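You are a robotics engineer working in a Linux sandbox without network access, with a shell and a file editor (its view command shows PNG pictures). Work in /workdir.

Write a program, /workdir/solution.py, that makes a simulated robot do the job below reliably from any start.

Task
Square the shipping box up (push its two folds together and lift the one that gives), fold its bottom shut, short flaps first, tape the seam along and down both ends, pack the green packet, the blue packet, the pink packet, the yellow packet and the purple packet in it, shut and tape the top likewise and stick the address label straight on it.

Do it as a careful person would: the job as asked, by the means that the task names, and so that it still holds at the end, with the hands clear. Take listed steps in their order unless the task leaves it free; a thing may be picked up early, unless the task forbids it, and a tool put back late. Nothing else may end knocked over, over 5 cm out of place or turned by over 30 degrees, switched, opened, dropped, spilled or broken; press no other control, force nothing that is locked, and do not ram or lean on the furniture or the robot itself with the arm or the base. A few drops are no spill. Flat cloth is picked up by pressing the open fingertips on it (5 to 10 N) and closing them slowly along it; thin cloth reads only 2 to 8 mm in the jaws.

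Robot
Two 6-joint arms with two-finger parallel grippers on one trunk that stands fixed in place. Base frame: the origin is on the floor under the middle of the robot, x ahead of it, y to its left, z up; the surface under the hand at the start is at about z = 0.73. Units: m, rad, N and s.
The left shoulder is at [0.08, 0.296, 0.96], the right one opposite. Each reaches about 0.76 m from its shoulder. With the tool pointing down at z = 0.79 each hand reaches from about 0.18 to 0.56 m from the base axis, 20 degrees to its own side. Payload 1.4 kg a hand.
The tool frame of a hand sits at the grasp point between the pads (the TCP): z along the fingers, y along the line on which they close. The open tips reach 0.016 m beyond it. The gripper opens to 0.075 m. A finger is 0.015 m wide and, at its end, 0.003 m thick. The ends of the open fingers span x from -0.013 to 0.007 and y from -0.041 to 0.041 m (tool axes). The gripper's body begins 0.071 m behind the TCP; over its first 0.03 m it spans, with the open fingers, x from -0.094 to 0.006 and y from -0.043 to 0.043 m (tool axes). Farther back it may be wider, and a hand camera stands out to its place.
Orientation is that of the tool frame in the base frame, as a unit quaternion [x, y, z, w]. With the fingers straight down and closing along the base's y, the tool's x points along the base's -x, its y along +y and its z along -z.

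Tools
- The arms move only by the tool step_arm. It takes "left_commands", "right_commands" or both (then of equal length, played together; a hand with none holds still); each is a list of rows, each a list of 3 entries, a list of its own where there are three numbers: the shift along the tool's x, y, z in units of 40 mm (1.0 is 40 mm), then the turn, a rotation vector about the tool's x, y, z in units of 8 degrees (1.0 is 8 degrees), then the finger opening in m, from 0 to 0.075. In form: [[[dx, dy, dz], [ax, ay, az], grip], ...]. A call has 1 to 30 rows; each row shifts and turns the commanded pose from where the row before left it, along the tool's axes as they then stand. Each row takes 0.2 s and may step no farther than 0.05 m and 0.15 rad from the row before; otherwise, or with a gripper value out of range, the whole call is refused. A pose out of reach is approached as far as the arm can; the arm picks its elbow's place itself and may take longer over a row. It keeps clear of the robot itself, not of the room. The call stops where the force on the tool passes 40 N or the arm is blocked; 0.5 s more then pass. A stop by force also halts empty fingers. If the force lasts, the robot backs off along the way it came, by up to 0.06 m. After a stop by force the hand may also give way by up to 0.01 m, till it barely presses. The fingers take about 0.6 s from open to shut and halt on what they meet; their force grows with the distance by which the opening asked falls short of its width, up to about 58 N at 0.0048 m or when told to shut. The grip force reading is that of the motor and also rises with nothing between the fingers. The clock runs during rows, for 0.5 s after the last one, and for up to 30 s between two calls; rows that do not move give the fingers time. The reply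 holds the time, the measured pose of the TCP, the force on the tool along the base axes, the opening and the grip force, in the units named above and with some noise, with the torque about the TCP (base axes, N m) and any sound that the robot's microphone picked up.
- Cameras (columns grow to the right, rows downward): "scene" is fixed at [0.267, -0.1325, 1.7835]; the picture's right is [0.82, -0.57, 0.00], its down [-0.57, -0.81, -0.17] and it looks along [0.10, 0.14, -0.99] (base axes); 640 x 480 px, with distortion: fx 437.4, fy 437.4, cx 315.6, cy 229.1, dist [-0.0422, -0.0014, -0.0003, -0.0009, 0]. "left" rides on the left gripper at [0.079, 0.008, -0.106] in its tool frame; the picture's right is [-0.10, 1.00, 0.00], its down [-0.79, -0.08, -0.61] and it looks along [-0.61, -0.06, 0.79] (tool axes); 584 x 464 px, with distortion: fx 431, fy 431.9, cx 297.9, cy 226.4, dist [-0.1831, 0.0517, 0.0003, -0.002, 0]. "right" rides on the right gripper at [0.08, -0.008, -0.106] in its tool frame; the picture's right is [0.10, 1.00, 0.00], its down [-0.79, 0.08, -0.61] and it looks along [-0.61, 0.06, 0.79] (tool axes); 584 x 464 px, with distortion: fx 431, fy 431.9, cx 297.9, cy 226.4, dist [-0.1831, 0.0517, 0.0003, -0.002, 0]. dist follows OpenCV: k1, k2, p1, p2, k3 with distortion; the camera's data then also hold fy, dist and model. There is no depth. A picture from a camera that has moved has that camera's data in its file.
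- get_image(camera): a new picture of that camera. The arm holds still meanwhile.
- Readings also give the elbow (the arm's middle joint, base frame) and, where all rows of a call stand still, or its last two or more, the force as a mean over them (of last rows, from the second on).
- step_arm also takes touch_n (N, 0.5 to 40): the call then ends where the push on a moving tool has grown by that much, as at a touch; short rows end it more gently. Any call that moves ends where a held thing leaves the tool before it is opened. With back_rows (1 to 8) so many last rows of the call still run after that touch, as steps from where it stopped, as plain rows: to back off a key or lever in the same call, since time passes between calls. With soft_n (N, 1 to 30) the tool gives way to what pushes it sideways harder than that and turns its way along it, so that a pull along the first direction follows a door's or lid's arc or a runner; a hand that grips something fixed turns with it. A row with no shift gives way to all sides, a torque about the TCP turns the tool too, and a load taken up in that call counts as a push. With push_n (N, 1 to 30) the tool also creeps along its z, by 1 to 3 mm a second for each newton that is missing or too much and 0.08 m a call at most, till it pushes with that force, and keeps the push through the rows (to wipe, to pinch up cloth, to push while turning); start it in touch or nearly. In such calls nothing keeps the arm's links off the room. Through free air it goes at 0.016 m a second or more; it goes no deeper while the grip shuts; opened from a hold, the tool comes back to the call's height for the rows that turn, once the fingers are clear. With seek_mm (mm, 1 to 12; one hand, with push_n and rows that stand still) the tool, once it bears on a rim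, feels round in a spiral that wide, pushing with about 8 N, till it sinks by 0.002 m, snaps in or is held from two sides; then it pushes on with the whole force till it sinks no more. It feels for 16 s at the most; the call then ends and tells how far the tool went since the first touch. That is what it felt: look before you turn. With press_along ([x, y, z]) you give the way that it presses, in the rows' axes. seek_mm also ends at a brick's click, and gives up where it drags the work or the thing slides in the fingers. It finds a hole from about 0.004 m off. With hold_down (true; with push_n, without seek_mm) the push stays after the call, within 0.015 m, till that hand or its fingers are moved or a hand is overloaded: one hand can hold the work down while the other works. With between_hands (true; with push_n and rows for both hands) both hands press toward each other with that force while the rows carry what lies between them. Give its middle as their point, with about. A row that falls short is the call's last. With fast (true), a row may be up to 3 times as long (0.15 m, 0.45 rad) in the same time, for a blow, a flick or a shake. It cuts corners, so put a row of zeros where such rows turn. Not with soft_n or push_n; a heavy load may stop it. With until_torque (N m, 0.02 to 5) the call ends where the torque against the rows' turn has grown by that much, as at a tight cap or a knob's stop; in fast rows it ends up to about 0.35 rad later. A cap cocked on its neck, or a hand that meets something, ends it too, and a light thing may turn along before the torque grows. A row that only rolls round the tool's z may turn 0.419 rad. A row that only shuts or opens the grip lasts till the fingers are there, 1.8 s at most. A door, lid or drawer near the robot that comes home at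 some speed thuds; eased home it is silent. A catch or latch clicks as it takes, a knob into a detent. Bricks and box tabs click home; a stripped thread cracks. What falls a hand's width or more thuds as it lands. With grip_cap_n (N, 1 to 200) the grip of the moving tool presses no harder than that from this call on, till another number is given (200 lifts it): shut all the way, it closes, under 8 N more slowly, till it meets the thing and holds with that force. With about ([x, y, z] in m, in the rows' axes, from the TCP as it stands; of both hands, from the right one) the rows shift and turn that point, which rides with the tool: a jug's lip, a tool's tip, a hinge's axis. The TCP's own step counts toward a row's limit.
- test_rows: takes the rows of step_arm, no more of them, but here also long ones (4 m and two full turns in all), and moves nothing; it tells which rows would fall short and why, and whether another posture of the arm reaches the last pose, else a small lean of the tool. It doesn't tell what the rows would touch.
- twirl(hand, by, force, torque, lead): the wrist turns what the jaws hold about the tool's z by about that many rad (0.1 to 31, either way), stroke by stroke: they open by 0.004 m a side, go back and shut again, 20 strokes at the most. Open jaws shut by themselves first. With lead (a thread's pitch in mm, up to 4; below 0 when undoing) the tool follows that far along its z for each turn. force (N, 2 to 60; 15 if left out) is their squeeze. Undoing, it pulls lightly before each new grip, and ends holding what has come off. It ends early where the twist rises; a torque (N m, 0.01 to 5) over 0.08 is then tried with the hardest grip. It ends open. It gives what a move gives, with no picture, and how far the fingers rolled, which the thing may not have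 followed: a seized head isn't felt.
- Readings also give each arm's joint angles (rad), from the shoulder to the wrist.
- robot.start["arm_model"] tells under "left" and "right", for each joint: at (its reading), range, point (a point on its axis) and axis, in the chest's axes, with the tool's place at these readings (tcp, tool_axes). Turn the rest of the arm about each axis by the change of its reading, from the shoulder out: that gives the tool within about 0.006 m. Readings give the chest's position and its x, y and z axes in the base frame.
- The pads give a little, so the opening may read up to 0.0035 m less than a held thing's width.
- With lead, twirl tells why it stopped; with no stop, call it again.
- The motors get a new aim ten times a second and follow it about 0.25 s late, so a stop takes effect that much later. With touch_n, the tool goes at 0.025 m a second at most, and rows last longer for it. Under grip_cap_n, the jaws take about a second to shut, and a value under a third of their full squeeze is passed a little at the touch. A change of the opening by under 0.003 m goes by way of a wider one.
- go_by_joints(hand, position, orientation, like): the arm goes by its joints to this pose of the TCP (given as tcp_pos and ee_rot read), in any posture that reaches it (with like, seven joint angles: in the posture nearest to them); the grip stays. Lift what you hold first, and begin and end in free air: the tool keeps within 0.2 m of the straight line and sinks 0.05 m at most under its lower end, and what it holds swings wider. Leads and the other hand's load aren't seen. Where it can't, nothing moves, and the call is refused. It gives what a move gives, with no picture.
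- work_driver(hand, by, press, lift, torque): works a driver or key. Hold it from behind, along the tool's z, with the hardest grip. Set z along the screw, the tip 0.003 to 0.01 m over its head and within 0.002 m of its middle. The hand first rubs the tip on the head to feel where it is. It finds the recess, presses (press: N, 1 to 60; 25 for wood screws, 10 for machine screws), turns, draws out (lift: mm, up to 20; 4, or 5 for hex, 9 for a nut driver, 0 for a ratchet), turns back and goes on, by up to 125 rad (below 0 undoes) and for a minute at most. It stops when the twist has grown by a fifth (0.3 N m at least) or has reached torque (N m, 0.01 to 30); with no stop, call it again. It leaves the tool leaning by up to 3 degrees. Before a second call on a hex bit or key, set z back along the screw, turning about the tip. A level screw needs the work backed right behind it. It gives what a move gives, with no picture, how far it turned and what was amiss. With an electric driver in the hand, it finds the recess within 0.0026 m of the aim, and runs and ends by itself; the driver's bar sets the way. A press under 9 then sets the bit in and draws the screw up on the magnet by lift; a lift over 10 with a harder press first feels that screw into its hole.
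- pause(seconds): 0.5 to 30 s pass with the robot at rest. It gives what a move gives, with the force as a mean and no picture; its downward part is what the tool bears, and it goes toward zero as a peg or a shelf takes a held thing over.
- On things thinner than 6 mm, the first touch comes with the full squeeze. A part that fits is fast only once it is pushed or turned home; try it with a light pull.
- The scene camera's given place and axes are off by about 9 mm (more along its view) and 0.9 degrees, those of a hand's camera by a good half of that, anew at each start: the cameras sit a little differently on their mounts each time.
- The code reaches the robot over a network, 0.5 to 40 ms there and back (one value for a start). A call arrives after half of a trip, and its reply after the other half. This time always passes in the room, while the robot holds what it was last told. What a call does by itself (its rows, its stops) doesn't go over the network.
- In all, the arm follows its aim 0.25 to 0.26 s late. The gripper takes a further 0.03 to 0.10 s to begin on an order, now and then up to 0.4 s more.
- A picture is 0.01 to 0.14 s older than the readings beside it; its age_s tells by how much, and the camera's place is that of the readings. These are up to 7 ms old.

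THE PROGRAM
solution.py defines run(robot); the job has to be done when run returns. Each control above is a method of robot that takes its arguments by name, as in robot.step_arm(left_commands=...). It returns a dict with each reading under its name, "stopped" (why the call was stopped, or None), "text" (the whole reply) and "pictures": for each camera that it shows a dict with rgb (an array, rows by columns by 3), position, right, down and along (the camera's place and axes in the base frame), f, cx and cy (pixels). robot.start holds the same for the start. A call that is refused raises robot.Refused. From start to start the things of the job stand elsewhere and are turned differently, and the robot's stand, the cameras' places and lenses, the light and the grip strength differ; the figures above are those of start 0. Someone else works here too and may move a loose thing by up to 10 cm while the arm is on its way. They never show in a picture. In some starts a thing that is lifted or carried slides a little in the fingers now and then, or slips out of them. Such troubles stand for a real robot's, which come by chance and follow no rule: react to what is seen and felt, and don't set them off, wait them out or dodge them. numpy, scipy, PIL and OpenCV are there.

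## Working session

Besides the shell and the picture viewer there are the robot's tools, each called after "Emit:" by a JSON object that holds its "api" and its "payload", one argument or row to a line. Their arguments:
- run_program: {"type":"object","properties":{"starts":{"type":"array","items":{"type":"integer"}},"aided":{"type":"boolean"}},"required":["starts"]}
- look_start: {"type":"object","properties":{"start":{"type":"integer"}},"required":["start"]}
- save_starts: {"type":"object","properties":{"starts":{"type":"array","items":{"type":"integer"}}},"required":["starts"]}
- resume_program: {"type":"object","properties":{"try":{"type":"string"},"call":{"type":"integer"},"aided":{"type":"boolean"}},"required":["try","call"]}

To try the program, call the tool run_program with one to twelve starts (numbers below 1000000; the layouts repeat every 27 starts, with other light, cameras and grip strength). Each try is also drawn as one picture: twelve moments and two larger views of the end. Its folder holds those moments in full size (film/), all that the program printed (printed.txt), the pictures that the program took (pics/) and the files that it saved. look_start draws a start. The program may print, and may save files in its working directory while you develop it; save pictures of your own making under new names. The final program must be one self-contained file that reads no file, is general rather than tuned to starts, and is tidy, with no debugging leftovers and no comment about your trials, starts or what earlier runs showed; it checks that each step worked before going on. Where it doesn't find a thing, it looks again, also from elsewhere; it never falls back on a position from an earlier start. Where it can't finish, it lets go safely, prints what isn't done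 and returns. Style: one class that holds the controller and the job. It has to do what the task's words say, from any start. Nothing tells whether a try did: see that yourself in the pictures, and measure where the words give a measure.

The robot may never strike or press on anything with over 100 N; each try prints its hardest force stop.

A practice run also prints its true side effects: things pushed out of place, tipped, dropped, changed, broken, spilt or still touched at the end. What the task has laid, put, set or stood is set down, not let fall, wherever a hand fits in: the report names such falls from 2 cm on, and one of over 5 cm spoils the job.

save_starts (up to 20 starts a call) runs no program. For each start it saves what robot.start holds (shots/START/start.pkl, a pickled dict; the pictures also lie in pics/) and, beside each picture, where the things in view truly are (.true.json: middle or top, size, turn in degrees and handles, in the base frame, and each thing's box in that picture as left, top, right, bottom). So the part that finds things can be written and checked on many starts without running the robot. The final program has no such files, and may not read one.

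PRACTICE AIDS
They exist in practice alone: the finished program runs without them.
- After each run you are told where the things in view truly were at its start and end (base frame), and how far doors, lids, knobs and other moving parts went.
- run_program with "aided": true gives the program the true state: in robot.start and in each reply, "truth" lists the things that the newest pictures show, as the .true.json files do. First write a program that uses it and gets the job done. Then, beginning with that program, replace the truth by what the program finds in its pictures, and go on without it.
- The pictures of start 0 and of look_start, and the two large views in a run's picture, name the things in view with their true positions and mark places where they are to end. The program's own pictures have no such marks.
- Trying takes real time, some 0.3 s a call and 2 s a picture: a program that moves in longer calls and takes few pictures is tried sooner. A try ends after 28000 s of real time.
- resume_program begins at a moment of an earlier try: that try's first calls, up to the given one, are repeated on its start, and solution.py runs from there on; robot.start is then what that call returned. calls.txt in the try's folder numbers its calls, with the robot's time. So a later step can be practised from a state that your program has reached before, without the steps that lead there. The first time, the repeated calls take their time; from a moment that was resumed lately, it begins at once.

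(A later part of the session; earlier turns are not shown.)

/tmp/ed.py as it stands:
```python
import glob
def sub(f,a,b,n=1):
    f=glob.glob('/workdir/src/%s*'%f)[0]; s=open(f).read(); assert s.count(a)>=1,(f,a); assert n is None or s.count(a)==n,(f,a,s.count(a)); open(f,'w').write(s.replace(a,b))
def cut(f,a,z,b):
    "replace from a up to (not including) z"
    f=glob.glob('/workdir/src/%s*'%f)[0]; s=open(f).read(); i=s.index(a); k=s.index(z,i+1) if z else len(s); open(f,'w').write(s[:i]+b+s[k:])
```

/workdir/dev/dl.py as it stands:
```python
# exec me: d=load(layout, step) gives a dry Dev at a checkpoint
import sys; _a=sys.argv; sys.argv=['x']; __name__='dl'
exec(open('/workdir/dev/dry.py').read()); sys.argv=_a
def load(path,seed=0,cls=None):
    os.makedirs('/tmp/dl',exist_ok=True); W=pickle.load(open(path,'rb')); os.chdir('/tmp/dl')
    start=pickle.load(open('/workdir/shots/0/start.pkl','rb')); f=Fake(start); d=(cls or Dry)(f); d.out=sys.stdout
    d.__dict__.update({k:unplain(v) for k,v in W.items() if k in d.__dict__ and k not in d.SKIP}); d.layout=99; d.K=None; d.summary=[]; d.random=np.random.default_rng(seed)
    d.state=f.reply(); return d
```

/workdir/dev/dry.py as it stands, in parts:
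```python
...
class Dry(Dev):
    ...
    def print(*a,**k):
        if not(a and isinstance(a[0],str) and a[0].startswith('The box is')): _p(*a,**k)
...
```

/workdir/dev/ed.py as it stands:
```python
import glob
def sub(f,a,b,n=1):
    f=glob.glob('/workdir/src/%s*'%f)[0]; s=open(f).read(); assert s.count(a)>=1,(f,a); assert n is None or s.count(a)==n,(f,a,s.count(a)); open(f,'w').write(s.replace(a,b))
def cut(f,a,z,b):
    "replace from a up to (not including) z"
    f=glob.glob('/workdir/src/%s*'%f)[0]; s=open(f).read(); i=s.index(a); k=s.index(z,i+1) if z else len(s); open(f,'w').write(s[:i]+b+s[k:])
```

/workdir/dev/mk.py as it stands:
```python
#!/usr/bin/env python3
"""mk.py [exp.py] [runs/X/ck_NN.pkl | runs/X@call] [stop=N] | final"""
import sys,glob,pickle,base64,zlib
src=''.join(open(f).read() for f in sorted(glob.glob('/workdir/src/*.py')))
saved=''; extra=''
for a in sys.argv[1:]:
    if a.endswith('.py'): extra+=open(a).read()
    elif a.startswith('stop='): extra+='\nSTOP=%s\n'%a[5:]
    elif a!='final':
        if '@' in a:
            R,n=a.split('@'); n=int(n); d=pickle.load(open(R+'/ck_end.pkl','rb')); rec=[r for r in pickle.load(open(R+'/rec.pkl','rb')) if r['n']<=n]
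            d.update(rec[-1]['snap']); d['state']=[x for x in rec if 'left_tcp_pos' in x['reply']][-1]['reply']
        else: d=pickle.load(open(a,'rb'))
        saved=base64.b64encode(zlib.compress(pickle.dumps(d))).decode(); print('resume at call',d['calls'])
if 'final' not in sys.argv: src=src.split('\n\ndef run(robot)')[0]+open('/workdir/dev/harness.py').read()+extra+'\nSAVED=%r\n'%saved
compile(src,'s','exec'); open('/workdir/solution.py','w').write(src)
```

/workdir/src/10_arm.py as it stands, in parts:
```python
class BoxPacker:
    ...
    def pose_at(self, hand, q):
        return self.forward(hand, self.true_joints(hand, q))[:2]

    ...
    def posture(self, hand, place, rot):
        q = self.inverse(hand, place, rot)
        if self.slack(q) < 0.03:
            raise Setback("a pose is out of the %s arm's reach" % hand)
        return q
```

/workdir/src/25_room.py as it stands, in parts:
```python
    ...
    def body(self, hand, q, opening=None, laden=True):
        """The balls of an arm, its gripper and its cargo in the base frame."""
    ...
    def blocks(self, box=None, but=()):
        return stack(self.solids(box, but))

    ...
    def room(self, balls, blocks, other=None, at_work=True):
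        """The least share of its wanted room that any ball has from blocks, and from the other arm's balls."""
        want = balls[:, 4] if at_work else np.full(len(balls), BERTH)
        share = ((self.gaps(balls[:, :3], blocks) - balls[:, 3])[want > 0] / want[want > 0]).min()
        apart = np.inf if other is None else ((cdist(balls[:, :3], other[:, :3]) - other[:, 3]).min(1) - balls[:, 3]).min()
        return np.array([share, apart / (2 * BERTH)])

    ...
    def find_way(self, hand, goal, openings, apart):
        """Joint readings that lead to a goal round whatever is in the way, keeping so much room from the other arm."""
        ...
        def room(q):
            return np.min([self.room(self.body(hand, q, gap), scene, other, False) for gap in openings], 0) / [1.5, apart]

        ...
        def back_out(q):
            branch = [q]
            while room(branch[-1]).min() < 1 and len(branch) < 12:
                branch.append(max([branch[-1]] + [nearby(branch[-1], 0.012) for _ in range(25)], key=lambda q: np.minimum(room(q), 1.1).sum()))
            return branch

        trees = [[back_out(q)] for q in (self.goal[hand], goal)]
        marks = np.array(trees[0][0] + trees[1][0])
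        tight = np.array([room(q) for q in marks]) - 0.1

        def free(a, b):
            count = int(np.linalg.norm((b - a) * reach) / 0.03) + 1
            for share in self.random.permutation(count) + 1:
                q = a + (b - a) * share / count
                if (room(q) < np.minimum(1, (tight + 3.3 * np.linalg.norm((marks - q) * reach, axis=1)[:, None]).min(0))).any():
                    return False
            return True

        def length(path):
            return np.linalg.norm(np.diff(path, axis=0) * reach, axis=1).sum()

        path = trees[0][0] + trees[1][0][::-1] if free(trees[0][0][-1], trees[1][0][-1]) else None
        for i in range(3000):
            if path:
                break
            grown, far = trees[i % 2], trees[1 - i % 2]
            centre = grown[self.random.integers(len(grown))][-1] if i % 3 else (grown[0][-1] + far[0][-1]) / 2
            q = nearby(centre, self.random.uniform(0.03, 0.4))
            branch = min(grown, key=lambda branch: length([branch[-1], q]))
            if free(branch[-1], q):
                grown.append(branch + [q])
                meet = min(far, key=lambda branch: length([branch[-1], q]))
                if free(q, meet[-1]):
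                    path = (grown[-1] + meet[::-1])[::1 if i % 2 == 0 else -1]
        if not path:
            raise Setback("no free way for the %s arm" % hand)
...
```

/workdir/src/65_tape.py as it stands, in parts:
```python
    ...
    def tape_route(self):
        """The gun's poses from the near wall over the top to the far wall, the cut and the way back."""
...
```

```bash
cd /workdir; cat src/42_find.py src/45_square.py
```

```text
    # ---------------------------------------------------------------- finding the things

    def get_bearings(self):
        """Calibrate the arms and the cameras, and find the box, the table's edge and the things on it."""
        self.fixed, self.box, self.things = list(FIXED), None, {}
        views, points = self.calibrate()
        self.grey = {name: self.table_grey([view for view in views if view["name"] == name]) for name in self.lens}
        rot, shift = self.level(views)
        self.shift_frame(rot, shift, views)
        self.fixed.append(self.find_leaflet(points @ rot.T + shift))
        for name in ("label", "gun", *PACKETS):
            anywhere = np.array([PLAN_X.mean(), PLAN_Y.mean(), HEIGHTS[name]]), UPRIGHT
            found = self.locate(name, views[:1], anywhere, 1.0)
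            found = self.locate(name, views, found.pose, 0.01, 1) if found.sure else self.locate(name, views, anywhere, 1.0)
            self.check(found.sure, "the %s isn't in sight" % NAMES[name])
            self.things[name] = found.pose
        self.gun_home, self.edge = self.things["gun"], self.find_table_edge(views[0])
        self.fixed.append((np.array([self.edge - 0.23, 0.77, 0.5]), UPRIGHT, np.array([0.2, 0.3, 0.47])))  # furniture beside the robot

    def level(self, views):
        """Find the flat box, and tilt the frame till the box lies level on the table. Returns the turn and the shift."""
        score, _, guess = self.search("box", views[0], lambda *values: self.panels(self.lying_box(*values)),
                                      (PLAN_X.mean(), PLAN_Y.mean(), 0), range(-45, 46, 10), 0.4, self.fixed)
        box = self.lying_box(*guess)
        values, share = self.fit("box", views, lambda *values: self.panels(box._replace(
            centre=box.centre + values[:3], rot=turn(values[3:]) @ box.rot)), np.zeros(6), [0.02] * 3 + [0.05] * 3, self.fixed)
        self.check(score > 0.5 and share > 0.5, "the flat box isn't in sight")
        rot = turn(values[3:] * [-1, -1, 0])
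        self.box = self.lying_box(*guess[:2] + values[:2], guess[2] + np.degrees(values[5]))
        return rot, self.box.centre - rot @ (box.centre + values[:3])

    def find_leaflet(self, points):
        """The leaflet that leans behind the work, as a wide wall through the features on it."""
        points, best = points[(points[:, 0] > self.box.centre[0] + 0.15) & (points[:, 2] > TABLE + 0.04) & (points[:, 1] > -0.12)], []
        for _ in range(300 * (len(points) > 8)):
            a, b, c = points[self.random.choice(len(points), 3, replace=False)]
            normal = unit(cross(b - a, c - a) + 1e-9)
            on = points[np.abs((points - a) @ normal) < 0.004]
            if abs(normal[0]) > 0.6 and len(on) > len(best):
                best = on
        self.check(len(best) >= 8, "the leaflet isn't in sight")
        normal = np.linalg.svd(best - best.mean(0))[2][2]
        rot = axes(Z - normal * normal[2], Y - normal * normal[1])
        foot = best.mean(0) - rot[:, 2] * (best[:, 2].mean() - TABLE) / rot[2, 2]
        return foot + rot @ [0.003, 0, 0.17], rot, np.array([0.003, 0.33, 0.17])

    def find_table_edge(self, view):
        """How far ahead the table begins: the farthest long line with something darker on its near side."""
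        known = self.in_sight(view, self.solids(), TABLE) * (self.cover(view, self.panels(self.box), TABLE) == 0)
        bright, columns = self.plan(view, self.colours(view)[..., 2], TABLE), np.flatnonzero(np.abs(PLAN_Y - 0.2) < 0.38)
        steps = np.where(np.minimum(known[3:], known[:-3]) > 0, np.minimum(bright[3:] - bright[:-3], 0.3), 0.0)
        lines = [(steps[np.round(row + slope * (columns - columns.mean())).astype(int), columns].mean(), PLAN_X[row + 2])
                 for row in range(15, int((self.box.centre[0] - PLAN_X[0]) / CELL)) for slope in np.linspace(-0.07, 0.07, 15)]
        return max([x for strength, x in lines if strength > max(0.06, 0.9 * max(lines)[0])], default=0.2)

    def locate(self, name, views, expected, reach, searched=None):
        """Search some of the views within reach of an expected pose, or state of the box, and fit the outline in all."""
        hiders, most = self.solids(but=[name]), {"box": 30, "gun": 180}.get(name, 90) * (reach > 0.02)
        spread = [0.01, 0.01, 8, 8][:4 if name == "box" and not expected.flaps.any() and expected.skew > 20 else 3]

        def pose(x, y, yaw, skewed=0.0):
            centre, rot = np.array([x, y, expected[0][2]]), about(Z, yaw) @ expected[1]
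            return self.set_on_table(Box(centre, rot, expected.skew + skewed, expected.flaps)) if name == "box" else (centre, rot)

        def shape(*values):
            return self.panels(pose(*values)) if name == "box" else placed(OUTLINES[name], *pose(*values))

        score, seen, place = max((self.search(name, view, shape, (*expected[0][:2], 0), range(-most, most + 1, 12), reach, hiders)
                                  for view in views[:searched]), key=lambda found: found[0] + 0.3 * found[1])
        values, share = self.fit(name, views, shape, [*place, 0][:len(spread)], spread, hiders)
        merit = score / max(seen, 0.25) + 2 * share
        sure = seen > 0.25 and score > 0.05 * seen and (share > 0.5 and merit > 1.35 or share > 0.42 and merit > 1.7)
        return Sighting(sure, merit, seen, pose(*values))

    def pose_of(self, name):
        return self.box if name == "box" else self.things[name]

    def landings(self, name):
        """The ways in which a thing may lie on the table at its last place: a packet also on its side or its end."""
        centre, rot = self.things[name]
        if name not in PACKETS:
            return [(np.r_[centre[:2], HEIGHTS[name]], rot)]
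        return [(np.r_[centre[:2], TABLE + np.abs(lying[2]) @ PACKETS[name] / 2], lying) for lying in (UPRIGHT, about(X, 90), about(Y, 90))]

    def follow(self, name, views, tolerance):
        """Look for a thing where it is expected, then all round. Notes its pose if that is off by more than a tolerance.

        Returns the share of it that is in sight, and whether it has moved or gone.
        """
        states = [self.box, *self.maybe] if name == "box" else [self.things[name]]
        found = Sighting(False, -np.inf, 0.0, None)
        for guesses, reach in ((states, 0.0), (states, 0.01), (states, 0.15) if name == "box" else (self.landings(name), 0.5)):
            found = max([found] + [self.locate(name, views, guess, reach) for guess in guesses], key=lambda found: found[:2])
            if reach or found.merit > 2:
                if found.sure or found.seen < 0.5 and name not in self.lost:
                    break
                self.lost.add(name)
        if not found.sure or name != "box" and found.seen < 0.45 and np.linalg.norm(found.pose[0] - states[0][0]) > 0.025:
            return 0.0, name in self.lost
        self.lost.discard(name)
        turned = np.linalg.norm(turn_of(found.pose[1] @ states[0][1].T))
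        off = np.linalg.norm(found.pose[0] - states[0][0]) + turned * (0.1 if name in ("box", "gun") else 0.03)
        if off > (0.012 if found.seen < 0.6 and (tolerance or name != "box") else tolerance):
            if name == "box":
                self.box = found.pose
            else:
                self.things[name] = found.pose
        return found.seen, bool(off > 0.025)

    def survey(self, name, views, tolerance):
        """Follow a thing in some views and the others in the first. Returns its share in sight, and which have moved."""
        seen, moved = self.follow(name, views, tolerance)
        others = [other for other in ("box", *self.things) if other != name and other not in self.holding.values()]
        return seen, [name] * moved + [other for other in others if self.follow(other, views[:1], 0.007)[1] and other not in self.lost]

    def take_stock(self, name="box"):
        """Bring the poses up to date. Till the wanted thing is well in sight, the arms make way and then look for themselves."""
        for count, hand in enumerate((None, None) + self.free_hands() * 3):
            if count == 1:
                self.park()
            around = self.pose_of(name)[0] + self.random.normal(0, 0.012 * count, 3) * [1, 1, 0]
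            views = [self.look("scene")] + (self.peek(hand, around) if hand else [])
            if self.survey(name, views, 0.0)[0] > (0.3 if count else 0.8 if self.maybe else 0.6):
                self.maybe = []
                return
        raise Setback("the %s isn't in sight" % NAMES[name])

    def confirm(self, name, hand):
        """See that things are where they were; a small one is also looked at from the hand that goes for it."""
        views = [self.look(camera) for camera in (["scene"] if name == "box" else ["scene", hand])]
        moved = self.survey(name, views, 0.004 if name == "box" else 0.0)[1] if self.alarms < 3 else []
        self.alarms = self.alarms + 1 if moved else 0
        self.check(not moved, "not where it was: " + ", ".join(moved))

    def peek(self, hand, point, nearest=0.22):
        """A picture of a point from a hand, if it finds a place from which the point shows above its fingers."""
        self.park(OTHER[hand])
        scene, (eye, lens), other = self.blocks(), self.mount[hand], self.body(OTHER[hand], self.goal[OTHER[hand]])
        ahead = heading(point - ARM_ROOT * [1, SIDE[hand], 1])

        def judge(floor, yaw, pitch, roll, distance):
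            sight = about(Z, yaw) @ about(Y, 90 + pitch) @ about(Z, roll)
            place, tool = point - sight[:, 2] * distance, sight @ about(X, -13) @ lens.T
            hidden = self.first_hit(place, (point + 0.1 * (place - point))[None], scene)[0] < 1
            score, route, path = self.rate(hand, [Way(place - tool @ eye, tool, self.grip[hand])], [scene], [other], floor)
            return score - hidden, route, path

        choice = self.best_of(judge, [ahead - 45, 35, -180, nearest], [ahead + 45, 85, 180, nearest + 0.15], enough=1.4)
        if choice.score < 0.7:
            return []
        self.travel(hand, choice.path[0])
        return [self.look(hand)]

    def park(self, *hands):
        """Move some hands, or both, out of the way, unless they are holding the flaps."""
        for hand in sorted(set(hands or HANDS) & set(self.free_hands()), key=lambda hand: -self.pose(hand)[0][2]):
            self.travel(hand, PARK)

    # ---------------------------------------------------------------- squaring

    @staticmethod
    def fold_frame(box):
        """The point on the table under the lying box's left fold, and axes that run ahead, to the left and up."""
        frame = about(Z, heading(box.rot[:, 0]) - 90)
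        return np.r_[box.centre[:2], TABLE] + frame @ Y * (LENGTH + WIDTH * np.cos(np.radians(box.skew))) / 2, frame

    def on_folds(self, box, skew, tilt, force=0.0, out=0.0, lifts=(0.0045, 0.0045), down=0.0):
        """Waypoints for shut fingertips that push the two folds together, with the box so skewed and its front wall so tilted.

        As it opens, the box is drawn toward the middle, where the right arm can follow it.
        """
        origin, frame = self.fold_frame(box)
        left = LENGTH * np.array([0, np.cos(np.radians(tilt)), np.sin(np.radians(tilt))])
        right = WIDTH * np.array([0, -np.cos(np.radians(skew - tilt)), np.sin(np.radians(skew - tilt))])
        drawn = np.clip(origin[1] - 0.3, 0, 0.115) * np.clip((skew - max(30, box.skew)) / 60, 0, 1)
        hinge, apart, opened = origin - frame @ Y * (LENGTH + drawn), unit(left - right), np.clip((skew - 20) / 100, 0, 1.1)
        return dict(left=touch(hinge + frame @ (left + apart * [1, 1, 0] * out + Z * lifts[0]),
                               frame @ leaning(10, -27 - 13 * opened, 15), 0.0, -frame @ apart * force - Z * down),
                    right=touch(hinge + frame @ (right - apart * out + Z * lifts[1]),
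                                frame @ leaning(24 - 4 * opened, 29 + opened, -18), 0.0, frame @ apart * force - Z * down))

    def plan_square(self, box, but=()):
        """How well both arms can follow the folds of a lying box."""
        ways, skew = partial(self.on_folds, box), box.skew * (box.skew > 20)
        steps = [ways(skew, 0, 0, 0.02 if skew else 0.012, (0.03, 0.03)), ways(skew, 0), ways(max(skew, 38), 14), ways(75, 19),
                 ways(135, 33), ways(88, 0.7, 0, 0.035)]
        scenes = [self.blocks(but=["box", *but])] * len(steps)
        return {hand: Choice(*self.rate(hand, [step[hand] for step in steps], scenes), None) for hand in HANDS}

    def lay_out(self):
        """Bring the flat box to where it can be squared, with the gun out of the way."""
        def states(x, y, yaw):
            return self.slid(x, y, yaw + 90 - heading(self.box.rot[:, 0]))

        def room(*values):
            way = states(*values)
            squared = self.lying_box(*way[-1].centre[:2], values[2], 90)
            return min(self.box_room(way, ["gun"]), self.box_room([squared], ["gun"]),
                       *(choice.score for choice in self.plan_square(way[-1], ["gun"]).values()))

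        low, high = np.array([0.31, 0.13, -15]), np.array([0.44, 0.29, 15])
        for lenience in (0.25, 0.35, 0.45):
            here = (*self.box.centre[:2], heading(self.box.rot[:, 0]) - 90)
            values = self.best_of(lambda floor, *values: (room(*values), None, None), low, high, (0.385, 0.2, 0), 200,
                                  cost=[0.3, 0.6, 0.3] / (high - low)).values
            stay = room(*here) > min(room(*values), 0.9) - lenience and np.all((low - 0.015 < here) & (here < high + 0.015))
            way = states(*(here if stay else values))
            self.stow_gun(max(self.fold_frame(box)[0][1] for box in way) + 0.08)
            if stay:
                return
            self.slide_flat(way)

    def slide_flat(self, states):
        """Press on the flat box with both hands and draw it over the table."""
        start, end = self.fold_frame(states[0]), self.fold_frame(states[-1])

        def route(x, y, *angles):
            draw = unit(end[0] - start[0] + (end[1] - start[1]) @ [x, y, 0] + 1e-9) * 2.2 - Z * 3.5
            return [touch(origin + frame @ [x, y, z], frame @ leaning(*angles), 0.0, push) for (origin, frame), z, push in (
                (start, 0.04, 0 * Z), (start, 0.018, 0 * Z), (start, 0.009, -3.5 * Z), (start, 0.009, draw), (end, 0.009, draw),
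                (end, 0.009, -2 * Z), (end, 0.04, 0 * Z))]

        scenes, cost = [self.blocks(but=["box"])] * 7, np.array([2, 2, 0, 0, 0])
        choices = dict(left=self.choose("left", route, [-0.09, -0.1, 0, -20, -40], [0.0, -0.03, 40, 30, 40], scenes,
                                        first=[-0.03, -0.04, 15, 0, 0], cost=cost),
                       right=self.choose("right", route, [-0.09, -0.37, 0, -20, -40], [0.0, -0.24, 40, 30, 40], scenes,
                                         first=[-0.03, -0.28, 15, 20, 0], cost=cost))
        self.approach("box", **choices)
        self.box, self.maybe = states[-1], []
        for part, speed in ((slice(1, 2), 0.08), (slice(2, 3), 0.02), (slice(3, None), 0.05)):
            self.move(speed, **{hand: choice.route[part] for hand, choice in choices.items()})
        self.take_stock()

    def span(self):
        return np.linalg.norm(self.tips("left") - self.tips("right"))

    def pop_open(self, ways, height):
        """Push the flat box's folds together and lift them till the walls give. The right fingertip goes so high on its fold."""
        self.move_both(0.02, [ways(0, 0, 0, 0.012, (0.002, 0.002), 2)])
        level = np.array([self.tips(hand)[2] for hand in HANDS]) - TABLE + [0.0, height]
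        lifted = partial(ways, 0, 0, out=0.003, lifts=level + [0.03, 0.026])
        self.move_both(0.02, [ways(0, 0, 0, 0.012, level + 0.001), ways(0, 0, 1, 0.003, level), ways(0, 0, 5, 0.003, level)])
        for speed, force in ((0.04, 7), (0.1, 12)):
            if self.span() > 0.395:
                self.move_both(speed, [lifted(force)])
        before = self.span()
        if before > 0.395:
            self.move_both(0.06, [lifted(27)] * 2 + [ways(27, 11, 22), ways(38, 14, 11)])
            if 0.33 < self.span() < before - 0.008:
                return True
            if self.span() > 0.33:
                self.move_both(0.06, [ways(0, 0, 5, 0.003, level + 0.01), ways(0, 0, 2, 0.003, level + 0.001), ways(0, 0, 0, 0.014, level + 0.003)])
        self.move_both(0.08, [ways(0, 0, 0, 0.014, (0.04, 0.04))])
        return False

    def open_box(self, height):
        """Open the box far beyond square and hold it there till the creases have set, so that it springs back to square."""
        self.approach("box", **self.plan_square(self.box))
        box, ways = self.box, partial(self.on_folds, self.box)
        self.maybe = [self.lying_box(*np.mean([way.place[:2] for way in ways(skew, 0).values()], 0), heading(box.rot[:, 0]) - 90, skew)
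                      for skew in (2, 30, 50, 70, 110, 90)]
        if box.skew > 20:
            self.move_both(0.04, [ways(box.skew, 0, 0, 0.015), ways(box.skew, 0, 3), ways(box.skew + 5, 10, 4)])
        elif not self.pop_open(ways, height):
            return
        self.move_both(0.09, [ways(*step) for step in ((55, 16, 6), (75, 19, 4), (95, 23, 3), (115, 28, 3), (135, 33, 4))
                              if step[0] > box.skew + 10])
        self.state = self.robot.pause(seconds=8)
        self.move_both(0.09, [ways(120, 26, 2), ways(108, 17, 1.5), ways(96, 6, 1), ways(90, 0.7, 0.3), ways(88, 0.7, 0, 0.035),
                              ways(88, 0.7, 0, 0.035, (0.025, 0.025))])
        self.box = self.maybe.pop()

    def square(self):
        """Square the box up; it ends lying on its front wall."""
        self.take_stock()
        for height in (0.006, 0.0075, 0.0045, 0.006):
            if self.box.skew > 82 or abs(self.box.rot[2, 2]) > 0.5:
                return
            if self.box.skew < 20:
                self.lay_out()
            self.open_box(height)
            self.take_stock()
        self.check(self.box.skew > 82, "the box doesn't stay square")
```

```bash
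cd /workdir; cat src/50_turn.py src/70_pack.py
```

```text
    # ---------------------------------------------------------------- turning the box

    def rolled(self, pair, x, y, bearing):
        """States of the box as it is lifted, rolled a quarter turn away and set down, with its axis on a new bearing."""
        box, axis = self.box, self.box.rot[:, int(pair == LONG)]
        axis = axis * np.sign(axis[1])
        return [self.set_on_table(box._replace(centre=box.centre + ([x, y, 0] - box.centre) * share,
                                               rot=about(Z, (bearing - heading(axis)) * share) @ about(axis, 90 * share) @ box.rot), lift)
                for share, lift in zip(ROLLING, LIFTS)]

    def plan_roll(self, pair, states):
        """Routes that hold the box between two walls as in a lathe: open fingertips drive it and shut ones are a pivot.

        Till flaps keep the box square, the driving fingertips have to lie across the creases.
        """
        scenes, raised = [self.blocks(state) for state in states], 0.015 * (pair == LONG and abs(self.box.rot[2, 2]) < 0.5)
        grips = {hand: [(centre + rot @ [0, raised, CARD / 2 + 0.025 * (k in (0, len(states) - 1))], rot)
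                        for k, (centre, rot, _) in enumerate(self.panels(state)[self.side_for(hand, pair)] for state in states)]
                 for hand in HANDS}

        def drive(hand, spin, *leans):
            return [touch(point, rot @ about(Z, spin) @ about(Y, 180 + np.interp(share, [0, 1], leans)), OPEN)
                    for (point, rot), share in zip(grips[hand], ROLLING)]

        def pivot(hand, spin, across, down):
            return [touch(point, about(Z, heading(-rot[:, 2]) + across) @ about(Y, 90 + down) @ about(Z, spin), 0.0)
                    for point, rot in grips[hand]]

        plans = []
        for driver in HANDS:
            resting = self.choose(OTHER[driver], partial(pivot, OTHER[driver]), [-110, -35, 0], [110, 35, 40], scenes, tries=200)
            for spin, play in ((90, 30), (-90, 30)) if pair == SHORT else ((0, 60), (-110, 60), (110, 60)):
                plans.append({OTHER[driver]: resting, driver: self.choose(
                    driver, partial(drive, driver), [spin - play, -42, -42], [spin + play, 42, 42], scenes, tries=150)})
                if plans[-1][driver].score >= min(resting.score, 0.9):
                    break
            if min(choice.score for choice in plans[-1].values()) > 0.9:
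                break
        return max(plans, key=lambda plan: min(choice.score for choice in plan.values()))

    def roll_box(self, pair, first):
        """Roll the box a quarter turn, to a place near a first choice."""
        _, values, choices = self.find_spot(lambda *values: self.box_room(self.rolled(pair, *values)),
                                            lambda *values: self.plan_roll(pair, self.rolled(pair, *values)),
                                            [0.31, 0.08, first[2] - 15], [0.45, 0.26, first[2] + 15], first)
        self.carry_box(choices, self.rolled(pair, *values)[-1])

    def carry_box(self, choices, result):
        """Squeeze the box between both hands and take it along their routes."""
        self.approach("box", **choices)
        self.box, self.maybe = result, [self.box]
        routes = {hand: choice.route for hand, choice in choices.items()}
        pressed = {hand: [way._replace(push=unit(far.place + far.rot[:, 2] * 0.015 - way.place - way.rot[:, 2] * 0.015) * SQUEEZE)
                          for way, far in zip(routes[hand], routes[OTHER[hand]])] for hand in HANDS}
        self.move(0.04, **{hand: [routes[hand][1], pressed[hand][1]] for hand in HANDS})
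        self.move(0.08, **{hand: route[2:-1] for hand, route in pressed.items()})
        self.move(0.05, **{hand: route[-2:] for hand, route in routes.items()})
        self.take_stock()

    def stand_on_top(self):
        """Turn the squared box till its bottom is up."""
        self.square()
        if self.box.rot[2, 2] > -0.5:
            self.roll_box(SHORT, (0.38, 0.15, 90))
        self.check(self.box.rot[2, 2] < -0.5, "the box hasn't turned")

    def turn_over(self):
        """Turn the box onto an end wall and on till it stands on its bottom."""
        self.take_stock()
        if self.box.rot[2, 2] < -0.5:
            self.roll_box(LONG, (0.39, 0.16, 107))
        if abs(self.box.rot[2, 2]) < 0.5:
            self.roll_box(LONG, (0.38, 0.11, 115))
        self.check(self.box.rot[2, 2] > 0.5, "the box hasn't turned")

    def plan_steer(self, states):
        """The best route for either hand that pinches an upright long flap and slides the box."""
        states = [states[0], *states, states[-1]]
        scenes, plans = [self.blocks(state) for state in states], []

        def route(index, spin, along, lean):
            return [touch(centre + rot @ [along, FLAP / 2 - depth, 0], axes(-rot[:, 1], rot[:, 2] * spin) @ about(Y, lean), 0.04)
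                    for (centre, rot, _), depth in zip((self.upper_flap(state, index) for state in states), [-0.025] + [0.02] * 5 + [-0.025])]

        for hand in HANDS:
            for index in LONG:
                plans += [(hand, self.choose(hand, partial(route, index, spin), [-0.08, -60], [0.08, 60], scenes, tries=40)) for spin in (1, -1)]
        return dict([max(plans, key=lambda plan: plan[1].score)])

    def steer(self, x, y, swing):
        """Slide the box to a place, swinging it round: by an upright long flap, or else between both hands."""
        if self.flap_angle(LONG) > 20:
            states = self.slid(x, y, swing, ROLLING)
            return self.carry_box(self.plan_roll(LONG, states), states[-1])
        states = self.slid(x, y, swing)
        (hand, choice), = self.plan_steer(states).items()
        if choice.score < 0.5:
            states = self.slid(*states[2].centre[:2], swing / 2)
            (hand, choice), = self.plan_steer(states).items()
        self.approach("box", **{hand: choice})
        self.box, self.maybe = states[-1], states[:-1:2]
        self.move(0.07, **{hand: choice.route[1]})
        self.fingers(4, **{hand: 0.0})
        self.move(0.1, wait=1, **{hand: [way._replace(opening=0.0) for way in choice.route[2:-1]]})
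        self.fingers(3, **{hand: 0.04})
        self.move(0.1, **{hand: choice.route[-1]})
        self.take_stock()

    def bring_box(self, low, high, first, fit, plan):
        """Steer the box to a place and a heading of its seam where it has room and is fit for the work, unless it is so already.

        fit() rates the box's place quickly and plan() finds routes for it. Returns those for the place it ends in.
        """
        def states(x, y, bearing):
            return self.slid(x, y, bearing - heading(self.seam()[1][:, 0]))

        def there(rate, *values):
            with self.supposing(states(*values)[-1]):
                return rate()

        def room(x, y, bearing):
            return min(self.box_room(states(x, y, bearing)), there(fit, x, y, bearing),
                       *(there(fit, x + off, y, bearing + askew) + 0.35 for off in (-0.007, 0.007) for askew in (-2, 2)))

        wanted = 0.6
        for _ in range(4):
            if fit() > wanted:
                choices = plan()
                if min(choice.score for choice in choices.values()) > wanted:
                    return choices
            score, first, _ = self.find_spot(room, partial(there, plan), low, high, first)
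            wanted = min(wanted, score - 0.25)
            self.check(score > 0, "there is no room to work on the box")
            self.steer(*first[:2], first[2] - heading(self.seam()[1][:, 0]))
        raise Setback("the box doesn't get to its place")

    # ---------------------------------------------------------------- packing

    def plan_pick(self, name, hand, pose, tries=100):
        """The best grasp across a packet's width, as upright as may be."""
        (centre, rot), (_, width, height) = pose, PACKETS[name]

        def route(spin, lean, off, side):
            tool = rot @ about(Z, spin + off) @ leaning(lean, side)
            point = centre + Z * (height / 2 - BITE) + tool[:, 2] * [0.008, 0.008, 0]
            return [touch(point + Z * up, tool, width + 0.022) for up in (0.045, 0.0)]

        scenes = [self.blocks(but=[name])] * 2
        return max((self.choose(hand, partial(route, spin), [-35, -18, -12], [52, 18, 12], scenes, first=[0, 0, 0],
                                tries=tries, cost=np.array([0.003, 0.005, 0.01])) for spin in (0, 180)),
                   key=lambda choice: choice.score)

    def plan_place(self, name, hand, held=0.0):
        """A way down into the box till the packet's lowest corner is on its slot, or as little above it as may be, and on to any shove.

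        The packet was grasped with the fingers leaning by so much.
        """
        (middle, frame), size, (*slot, turned) = self.seam(), np.array(PACKETS[name]), SLOTS[name]

        def route(spin, lean, side, yaw, across, hover, first_lean, first_side, last_side, *entry):
            lying, unturned = frame @ about(Z, spin + turned + yaw), frame @ about(Z, spin)
            tool, first, last = (rot @ about(X, s) @ leaning(a, 0)
                                 for rot, a, s in ((lying, lean, side), (lying, first_lean, first_side), (unturned, lean, last_side)))
            corner = -np.sign([lean - held, side, 0]) * size / 2
            tips = np.array([0.008 * np.sin(np.radians(held)), 0, size[2] - BITE])
            point = corner + about(X, side) @ about(Y, held - lean) @ (tips - corner)
            down, over = self.inside(*np.add(slot, [0, across, hover])) + lying @ point, middle + frame @ [*entry, FLAP + 0.05]
            twist = turn_of(first.T @ tool)
            return [touch(over + (down - over) * share, first @ turn(twist * min(1.0, 1.5 * share)), size[1] + 0.008)
                    for share in (0, 0.25, 0.5, 0.78, 1)] + [touch(self.inside(0, *step[:2]), last, step[2]) for step in SHOVES.get(name, ())]

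        most, index = np.array([48, 28, 8, 0.004, 0.012, 48, 40, 12, 0.06, 0.04]), np.arange(10)
        return max((self.choose(hand, partial(route, spin), -most * (index != 4), most, first=held * (index == 0), tries=800,
                                cost=np.array([0.004, 0.003, 0.005, 10, 5, 0.0005, 0.0005, 0.004, 0.3, 0.3])) for spin in (0, 180)),
                   key=lambda choice: choice.score)

    def drag(self, name, worth):
        """Press on a thing, on its roll if it is the gun, and draw it to where its pose is worth most.

        A packet that stands on its side or its end is pushed over instead.
        """
        (centre, rot), scene = self.things[name], self.blocks(but=[name])
        (middle, _, half), standing = SOLIDS[name][name == "gun"], rot[2, 2] < 0.5
        outline = self.edge_points(placed(SOLIDS[name], centre, rot), 0.02)[0] * [1, 1, 0] + Z * (TABLE + 0.02)

        def free(shift):
            gaps = [self.gaps(outline + shift * share, scene).min() for share in np.linspace(0, 1, 7)]
            return min(gaps) > min(0.012, gaps[0] - 0.001) and centre[0] + shift[0] > self.edge + 0.05

        def route(shift, u, v, spin, yaw, lean, last_lean):
            if standing:
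                point, press, draw = centre + Z * (centre[2] - TABLE - 0.009) - unit(shift) * (half[2] + 0.015), 0 * Z, 0 * Z
            else:
                point, press = centre + rot @ (middle + [u, v, half[2]]) - unit(shift) * 0.007, -Z * (9.0 if name == "gun" else 3.5)
                draw = press + unit(shift) * 5 * (name == "gun")
            return [touch(point + shift * share + Z * up, about(Z, yaw) @ about(Y, 180 - lean - (last_lean - lean) * share) @ about(Z, spin),
                          0.0, push) for share, up, push in ((0, 0.025, 0 * Z), (0, 0.003, 0 * Z), (0, 0.001, press), (0.5, 0.001, draw),
                                                             (1, 0.001, draw), (1, 0.001, 0 * Z), (1, 0.025, 0 * Z))]

        shifts = [rot[:, 2] * length for length in (0.055, -0.055)] if standing else [
            about(Z, yaw) @ X * length for length in (0.04, 0.08, 0.12, 0.17) for yaw in range(0, 360, 20)]
        shifts = [shift for shift in shifts if (standing or shift[0] < 0.05) and free(shift)]
        worths = [min(worth((centre + shift, rot)), 1.0) - np.linalg.norm(shift) for shift in shifts]
        plans = []
        for k in np.argsort(worths)[::-1][:12]:
            for hand in self.free_hands():
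                ahead, (u, v, _) = heading(centre - ARM_ROOT * [1, SIDE[hand], 1]), np.multiply(half, [0.45, 0.2, 0])
                plan = self.choose(hand, partial(route, shifts[k]), [-u, -v, -180, ahead - 60, 0, 0], [u, v, 180, ahead + 60, 65, 65],
                                   tries=250, cost=np.array([4, 8, 0, 0, 0, 0]))
                plans.append((min(plan.score, 0.6), worths[k], hand, plan, shifts[k]))
            if max(plan[0] for plan in plans) >= 0.6:
                break
        score, _, hand, plan, shift = max(plans, key=lambda plan: plan[:2], default=(0,) * 5)
        self.check(score > 0.25, "the %s is out of reach" % NAMES[name])
        self.approach(name, **{hand: plan})
        self.things[name] = (centre + shift, rot)
        self.move(0.025, **{hand: plan.route[1:3]})
        self.move(0.06, **{hand: plan.route[3:]})
        self.take_stock(name)

    def grasp(self, name, hand, pick):
        """Grasp a packet and lift it."""
        self.approach(name, **{hand: pick})
        self.move(0.06, **{hand: pick.route[1]})
        self.fingers(3, dict(grip_cap_n=22), **{hand: 0.0})
        self.check(abs(self.state[hand + "_finger_gap"] - PACKETS[name][1]) < 0.008, "the fingers have missed the " + NAMES[name])
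        (centre, rot), (tcp, tool) = self.things[name], self.pose(hand)
        corners = np.array([(u, v, w) for u in (-1, 0, 1) for v in (-1, 1) for w in (-1, 1)]) * PACKETS[name] / 2 @ rot.T + centre
        self.holding[hand], self.way_back = name, pick.route
        self.cargo[hand] = np.c_[(corners - tcp) @ tool, np.zeros((len(corners), 2))]
        self.move(0.08, **{hand: pick.route[0]._replace(opening=0.0)})

    def set_down(self, hand, route):
        """Set a packet down along a route, and open the fingers."""
        self.travel(hand, self.posture(hand, *route[0][:2]))
        way_in = [way._replace(opening=0.0) for way in route]
        self.move(0.12, **{hand: way_in[:-1]})
        self.check(self.state[hand + "_finger_gap"] > 0.015, "a packet has slipped out of the fingers")
        self.move(0.04, **{hand: way_in[-1]})
        self.let_go(hand)
        self.move(0.1, 2, dict(grip_cap_n=200), **{hand: route[-1]})

    def in_box(self, name):
        return np.all(np.abs((self.things[name][0] - self.box.centre) @ self.box.rot)[:2] < (LENGTH / 2, WIDTH / 2))

    def pack_room(self):
        """How well the box stands for packing: across the robot's front, where both hands reach down into it."""
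        off = np.abs([self.box.centre[0] - 0.355, self.box.centre[1] - 0.09, heading(self.seam()[1][:, 0]) - 79]) / [0.03, 0.06, 8]
        return 1.5 - 0.5 * off.max()

    def slot(self, name):
        """The pose that a packet is to have in the box."""
        along, across, height, turned = SLOTS[name]
        across = np.sign(across) * ((WIDTH - PACKETS[name][1]) / 2 - 0.002) if name in SHOVES else across
        return self.inside(along, across, height + PACKETS[name][2] / 2), self.seam()[1] @ about(Z, turned)

    def choose_pick(self, name):
        """The hand that best takes a packet into the box, and its grasp. One that is out of reach is first drawn nearer."""
        places = {hand: self.plan_place(name, hand).score for hand in HANDS}
        hands = [hand for hand in HANDS if places[hand] > np.clip(max(places.values()) - 0.05, 0.05, 0.35)]
        self.check(hands, "there is no way into the box for the " + NAMES[name])
        for drags in range(6):
            if self.things[name][1][2, 2] < 0.5:
                self.drag(name, lambda pose: -np.linalg.norm(pose[0][:2] - [0.4, 0]))
                continue
            picks = {hand: self.plan_pick(name, hand, self.things[name]) for hand in hands}
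            hand = max(hands, key=lambda hand: min(picks[hand].score, places[hand] + 0.2))
            if picks[hand].score > 0.5 or drags >= 4 or self.in_box(name):
                return hand, picks[hand]
            self.drag(name, lambda pose: max(self.plan_pick(name, hand, pose, tries=24).score for hand in hands))
        raise Setback("the %s doesn't lie flat" % NAMES[name])

    def fetch(self, name, hand, pick):
        """Carry a packet into its slot."""
        route = self.plan_place(name, hand, pick.values[0]).route
        way_in, shove = route[:5], route[5:]
        self.park(OTHER[hand])
        self.grasp(name, hand, pick)
        self.set_down(hand, way_in)
        self.things[name] = self.slot(name)
        if shove:
            self.move(0.08, 2, **{hand: [way_in[3], shove[0]]})
            self.move(0.05, 2, **{hand: shove[1:-1]})
        self.move(0.14, **{hand: (shove[-1:] or way_in[3:4]) + way_in[2::-1]})
        self.park(hand)

    def pack(self, name):
        """See a packet into the box. The flaps may hide it there; then it counts as packed if it isn't anywhere else."""
        self.take_stock()
        if not self.packed and not self.in_box(name):
            self.bring_box([0.32, 0.05, 68], [0.4, 0.2, 90], (0.35, 0.09, 80), self.pack_room, self.plan_short)
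        if name in self.lost:
            with suppress(*[Setback] * int(self.in_box(name))):
                self.take_stock(name)
        if not self.in_box(name):
            self.fetch(name, *self.choose_pick(name))
        elif np.linalg.norm(self.things[name][0] - self.slot(name)[0]) > 0.02 and name not in self.lost and self.things[name][1][2, 2] > 0.5:
            hand, pick = self.choose_pick(name)
            if pick.score > 0.2:
                self.fetch(name, hand, pick)
        self.lost.add(name)
        self.follow(name, [self.look("scene")], 0.0)
        self.lost.discard(name)
        self.check(self.in_box(name), "the %s isn't in the box" % NAMES[name])
        centre, rot = self.things.pop(name)
        self.packed[name] = (self.box.rot.T @ (centre - self.box.centre), self.box.rot.T @ rot)
```

```bash
cd /workdir; cat > /tmp/t1.py <<'E'
exec(open('/workdir/dev/dl.py').read())
d=load('/tmp/dry/ck_13_end.pkl')
goal=d.posture('left',*d.tape_route()[0][:2])
print(d.goal['left'],goal,d.goal['right'], d.box.centre, d.things['gun'][0])
scene,other=d.blocks(),d.body('right',d.goal['right'])
for s in np.linspace(0,1,11):
    q=d.goal['left']+(goal-d.goal['left'])*s
    print('%.1f'%s,d.room(d.body('left',q),scene,other,False)/[1.5,1.8], d.pose_at('left',q)[0])
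for seed in range(3):
    d.random=np.random.default_rng(seed); t=time.time()
    try: print(len(d.find_way('left',goal,{0.0},1.8)),time.time()-t)
    except Setback as e: print(e,time.time()-t)
E
python3 /tmp/t1.py
```

```text
[-0.873  0.909  1.176  1.011  1.428  1.745] [ 0.894 -0.704  2.52  -0.131  1.509 -0.006] [ 0.773  0.956  1.094  0.364  1.068 -0.514] [0.408 0.143 0.782] [0.48  0.616 0.759]
0.0 [1.544 5.165] [0.422 0.63  0.815]
0.1 [1.511 3.788] [0.472 0.56  0.856]
0.2 [1.673 1.946] [0.504 0.482 0.894]
0.3 [1.156 0.379] [0.518 0.4   0.929]
0.4 [1.244 0.059] [0.514 0.32  0.96 ]
0.5 [ 1.125 -0.37 ] [0.493 0.246 0.988]
0.6 [ 0.938 -0.404] [0.46  0.181 1.012]
0.7 [ 0.822 -0.192] [0.417 0.126 1.034]
0.8 [0.901 0.056] [0.368 0.084 1.052]
0.9 [1.379 0.321] [0.315 0.053 1.067]
1.0 [0.889 0.706] [0.261 0.034 1.081]
5 8.52345323562622
no free way for the left arm 14.314061164855957
no free way for the left arm 9.124768733978271
```

```bash
cd /workdir; cat > /tmp/e6.py <<'E'
exec(open('/workdir/dev/ed.py').read())
sub('25','''        tight = np.array([room(q) for q in marks]) - 0.1
''','''        tight, wanted = np.array([room(q) for q in marks]) - 0.1, 1.0
''')
sub('25','''(room(q) < np.minimum(1, (tight''','''(room(q) < np.minimum(wanted, (tight''')
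sub('25','''                break
            grown, far = trees[i % 2], trees[1 - i % 2]
''','''                break
            grown, far, wanted = trees[i % 2], trees[1 - i % 2], np.interp(i, [400, 2400], [1.0, 0.6])
''')
E
python3 /tmp/e6.py; cat > /tmp/t1.py <<'E'
exec(open('/workdir/dev/dl.py').read())
d=load('/tmp/dry/ck_13_end.pkl')
goal=d.posture('left',*d.tape_route()[0][:2])
scene,other=d.blocks(),d.body('right',d.goal['right'])
print(d.low,d.high)
for seed in range(6):
    d.random=np.random.default_rng(seed); t=time.time()
    try:
        P=[d.goal['left']]+d.find_way('left',goal,{0.0},1.8)
        R=np.array([d.room(d.body('left',a+(b-a)*s),scene,other,False)*[16,32] for a,b in zip(P,P[1:]) for s in np.linspace(0,1,12)])
        print(len(P),'%.1f'%(time.time()-t),R.min(0))
        if seed<2: print(np.array(P))
    except Setback as e: print(e,time.time()-t)
E
python3 /tmp/t1.py
```

```text
[-2.583 -1.536  0.4   -1.536  0.035 -2.059] [3.019 2.059 3.054 1.536 3.107 2.059]
5 4.3 [21.334 40.664]
[[-0.873  0.909  1.176  1.011  1.428  1.745]
 [-0.359 -0.187  1.736  0.738  0.856  0.78 ]
 [ 0.577 -0.623  2.394  0.097  0.95  -0.07 ]
 [ 0.825 -0.694  2.507 -0.07   1.357 -0.021]
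 [ 0.894 -0.704  2.52  -0.131  1.509 -0.006]]
4 3.6 [21.334 40.664]
[[-0.873  0.909  1.176  1.011  1.428  1.745]
 [ 0.219 -0.002  1.231  0.983  0.135  1.139]
 [ 0.958 -0.706  2.455 -0.018  1.25  -0.138]
 [ 0.894 -0.704  2.52  -0.131  1.509 -0.006]]
5 3.7 [21.334 40.664]
5 4.0 [21.334 40.664]
4 5.7 [21.334 40.664]
5 3.6 [21.334 40.664]
```

```bash
cd /workdir; python3 dev/mk.py
```

```text
(no output)
```

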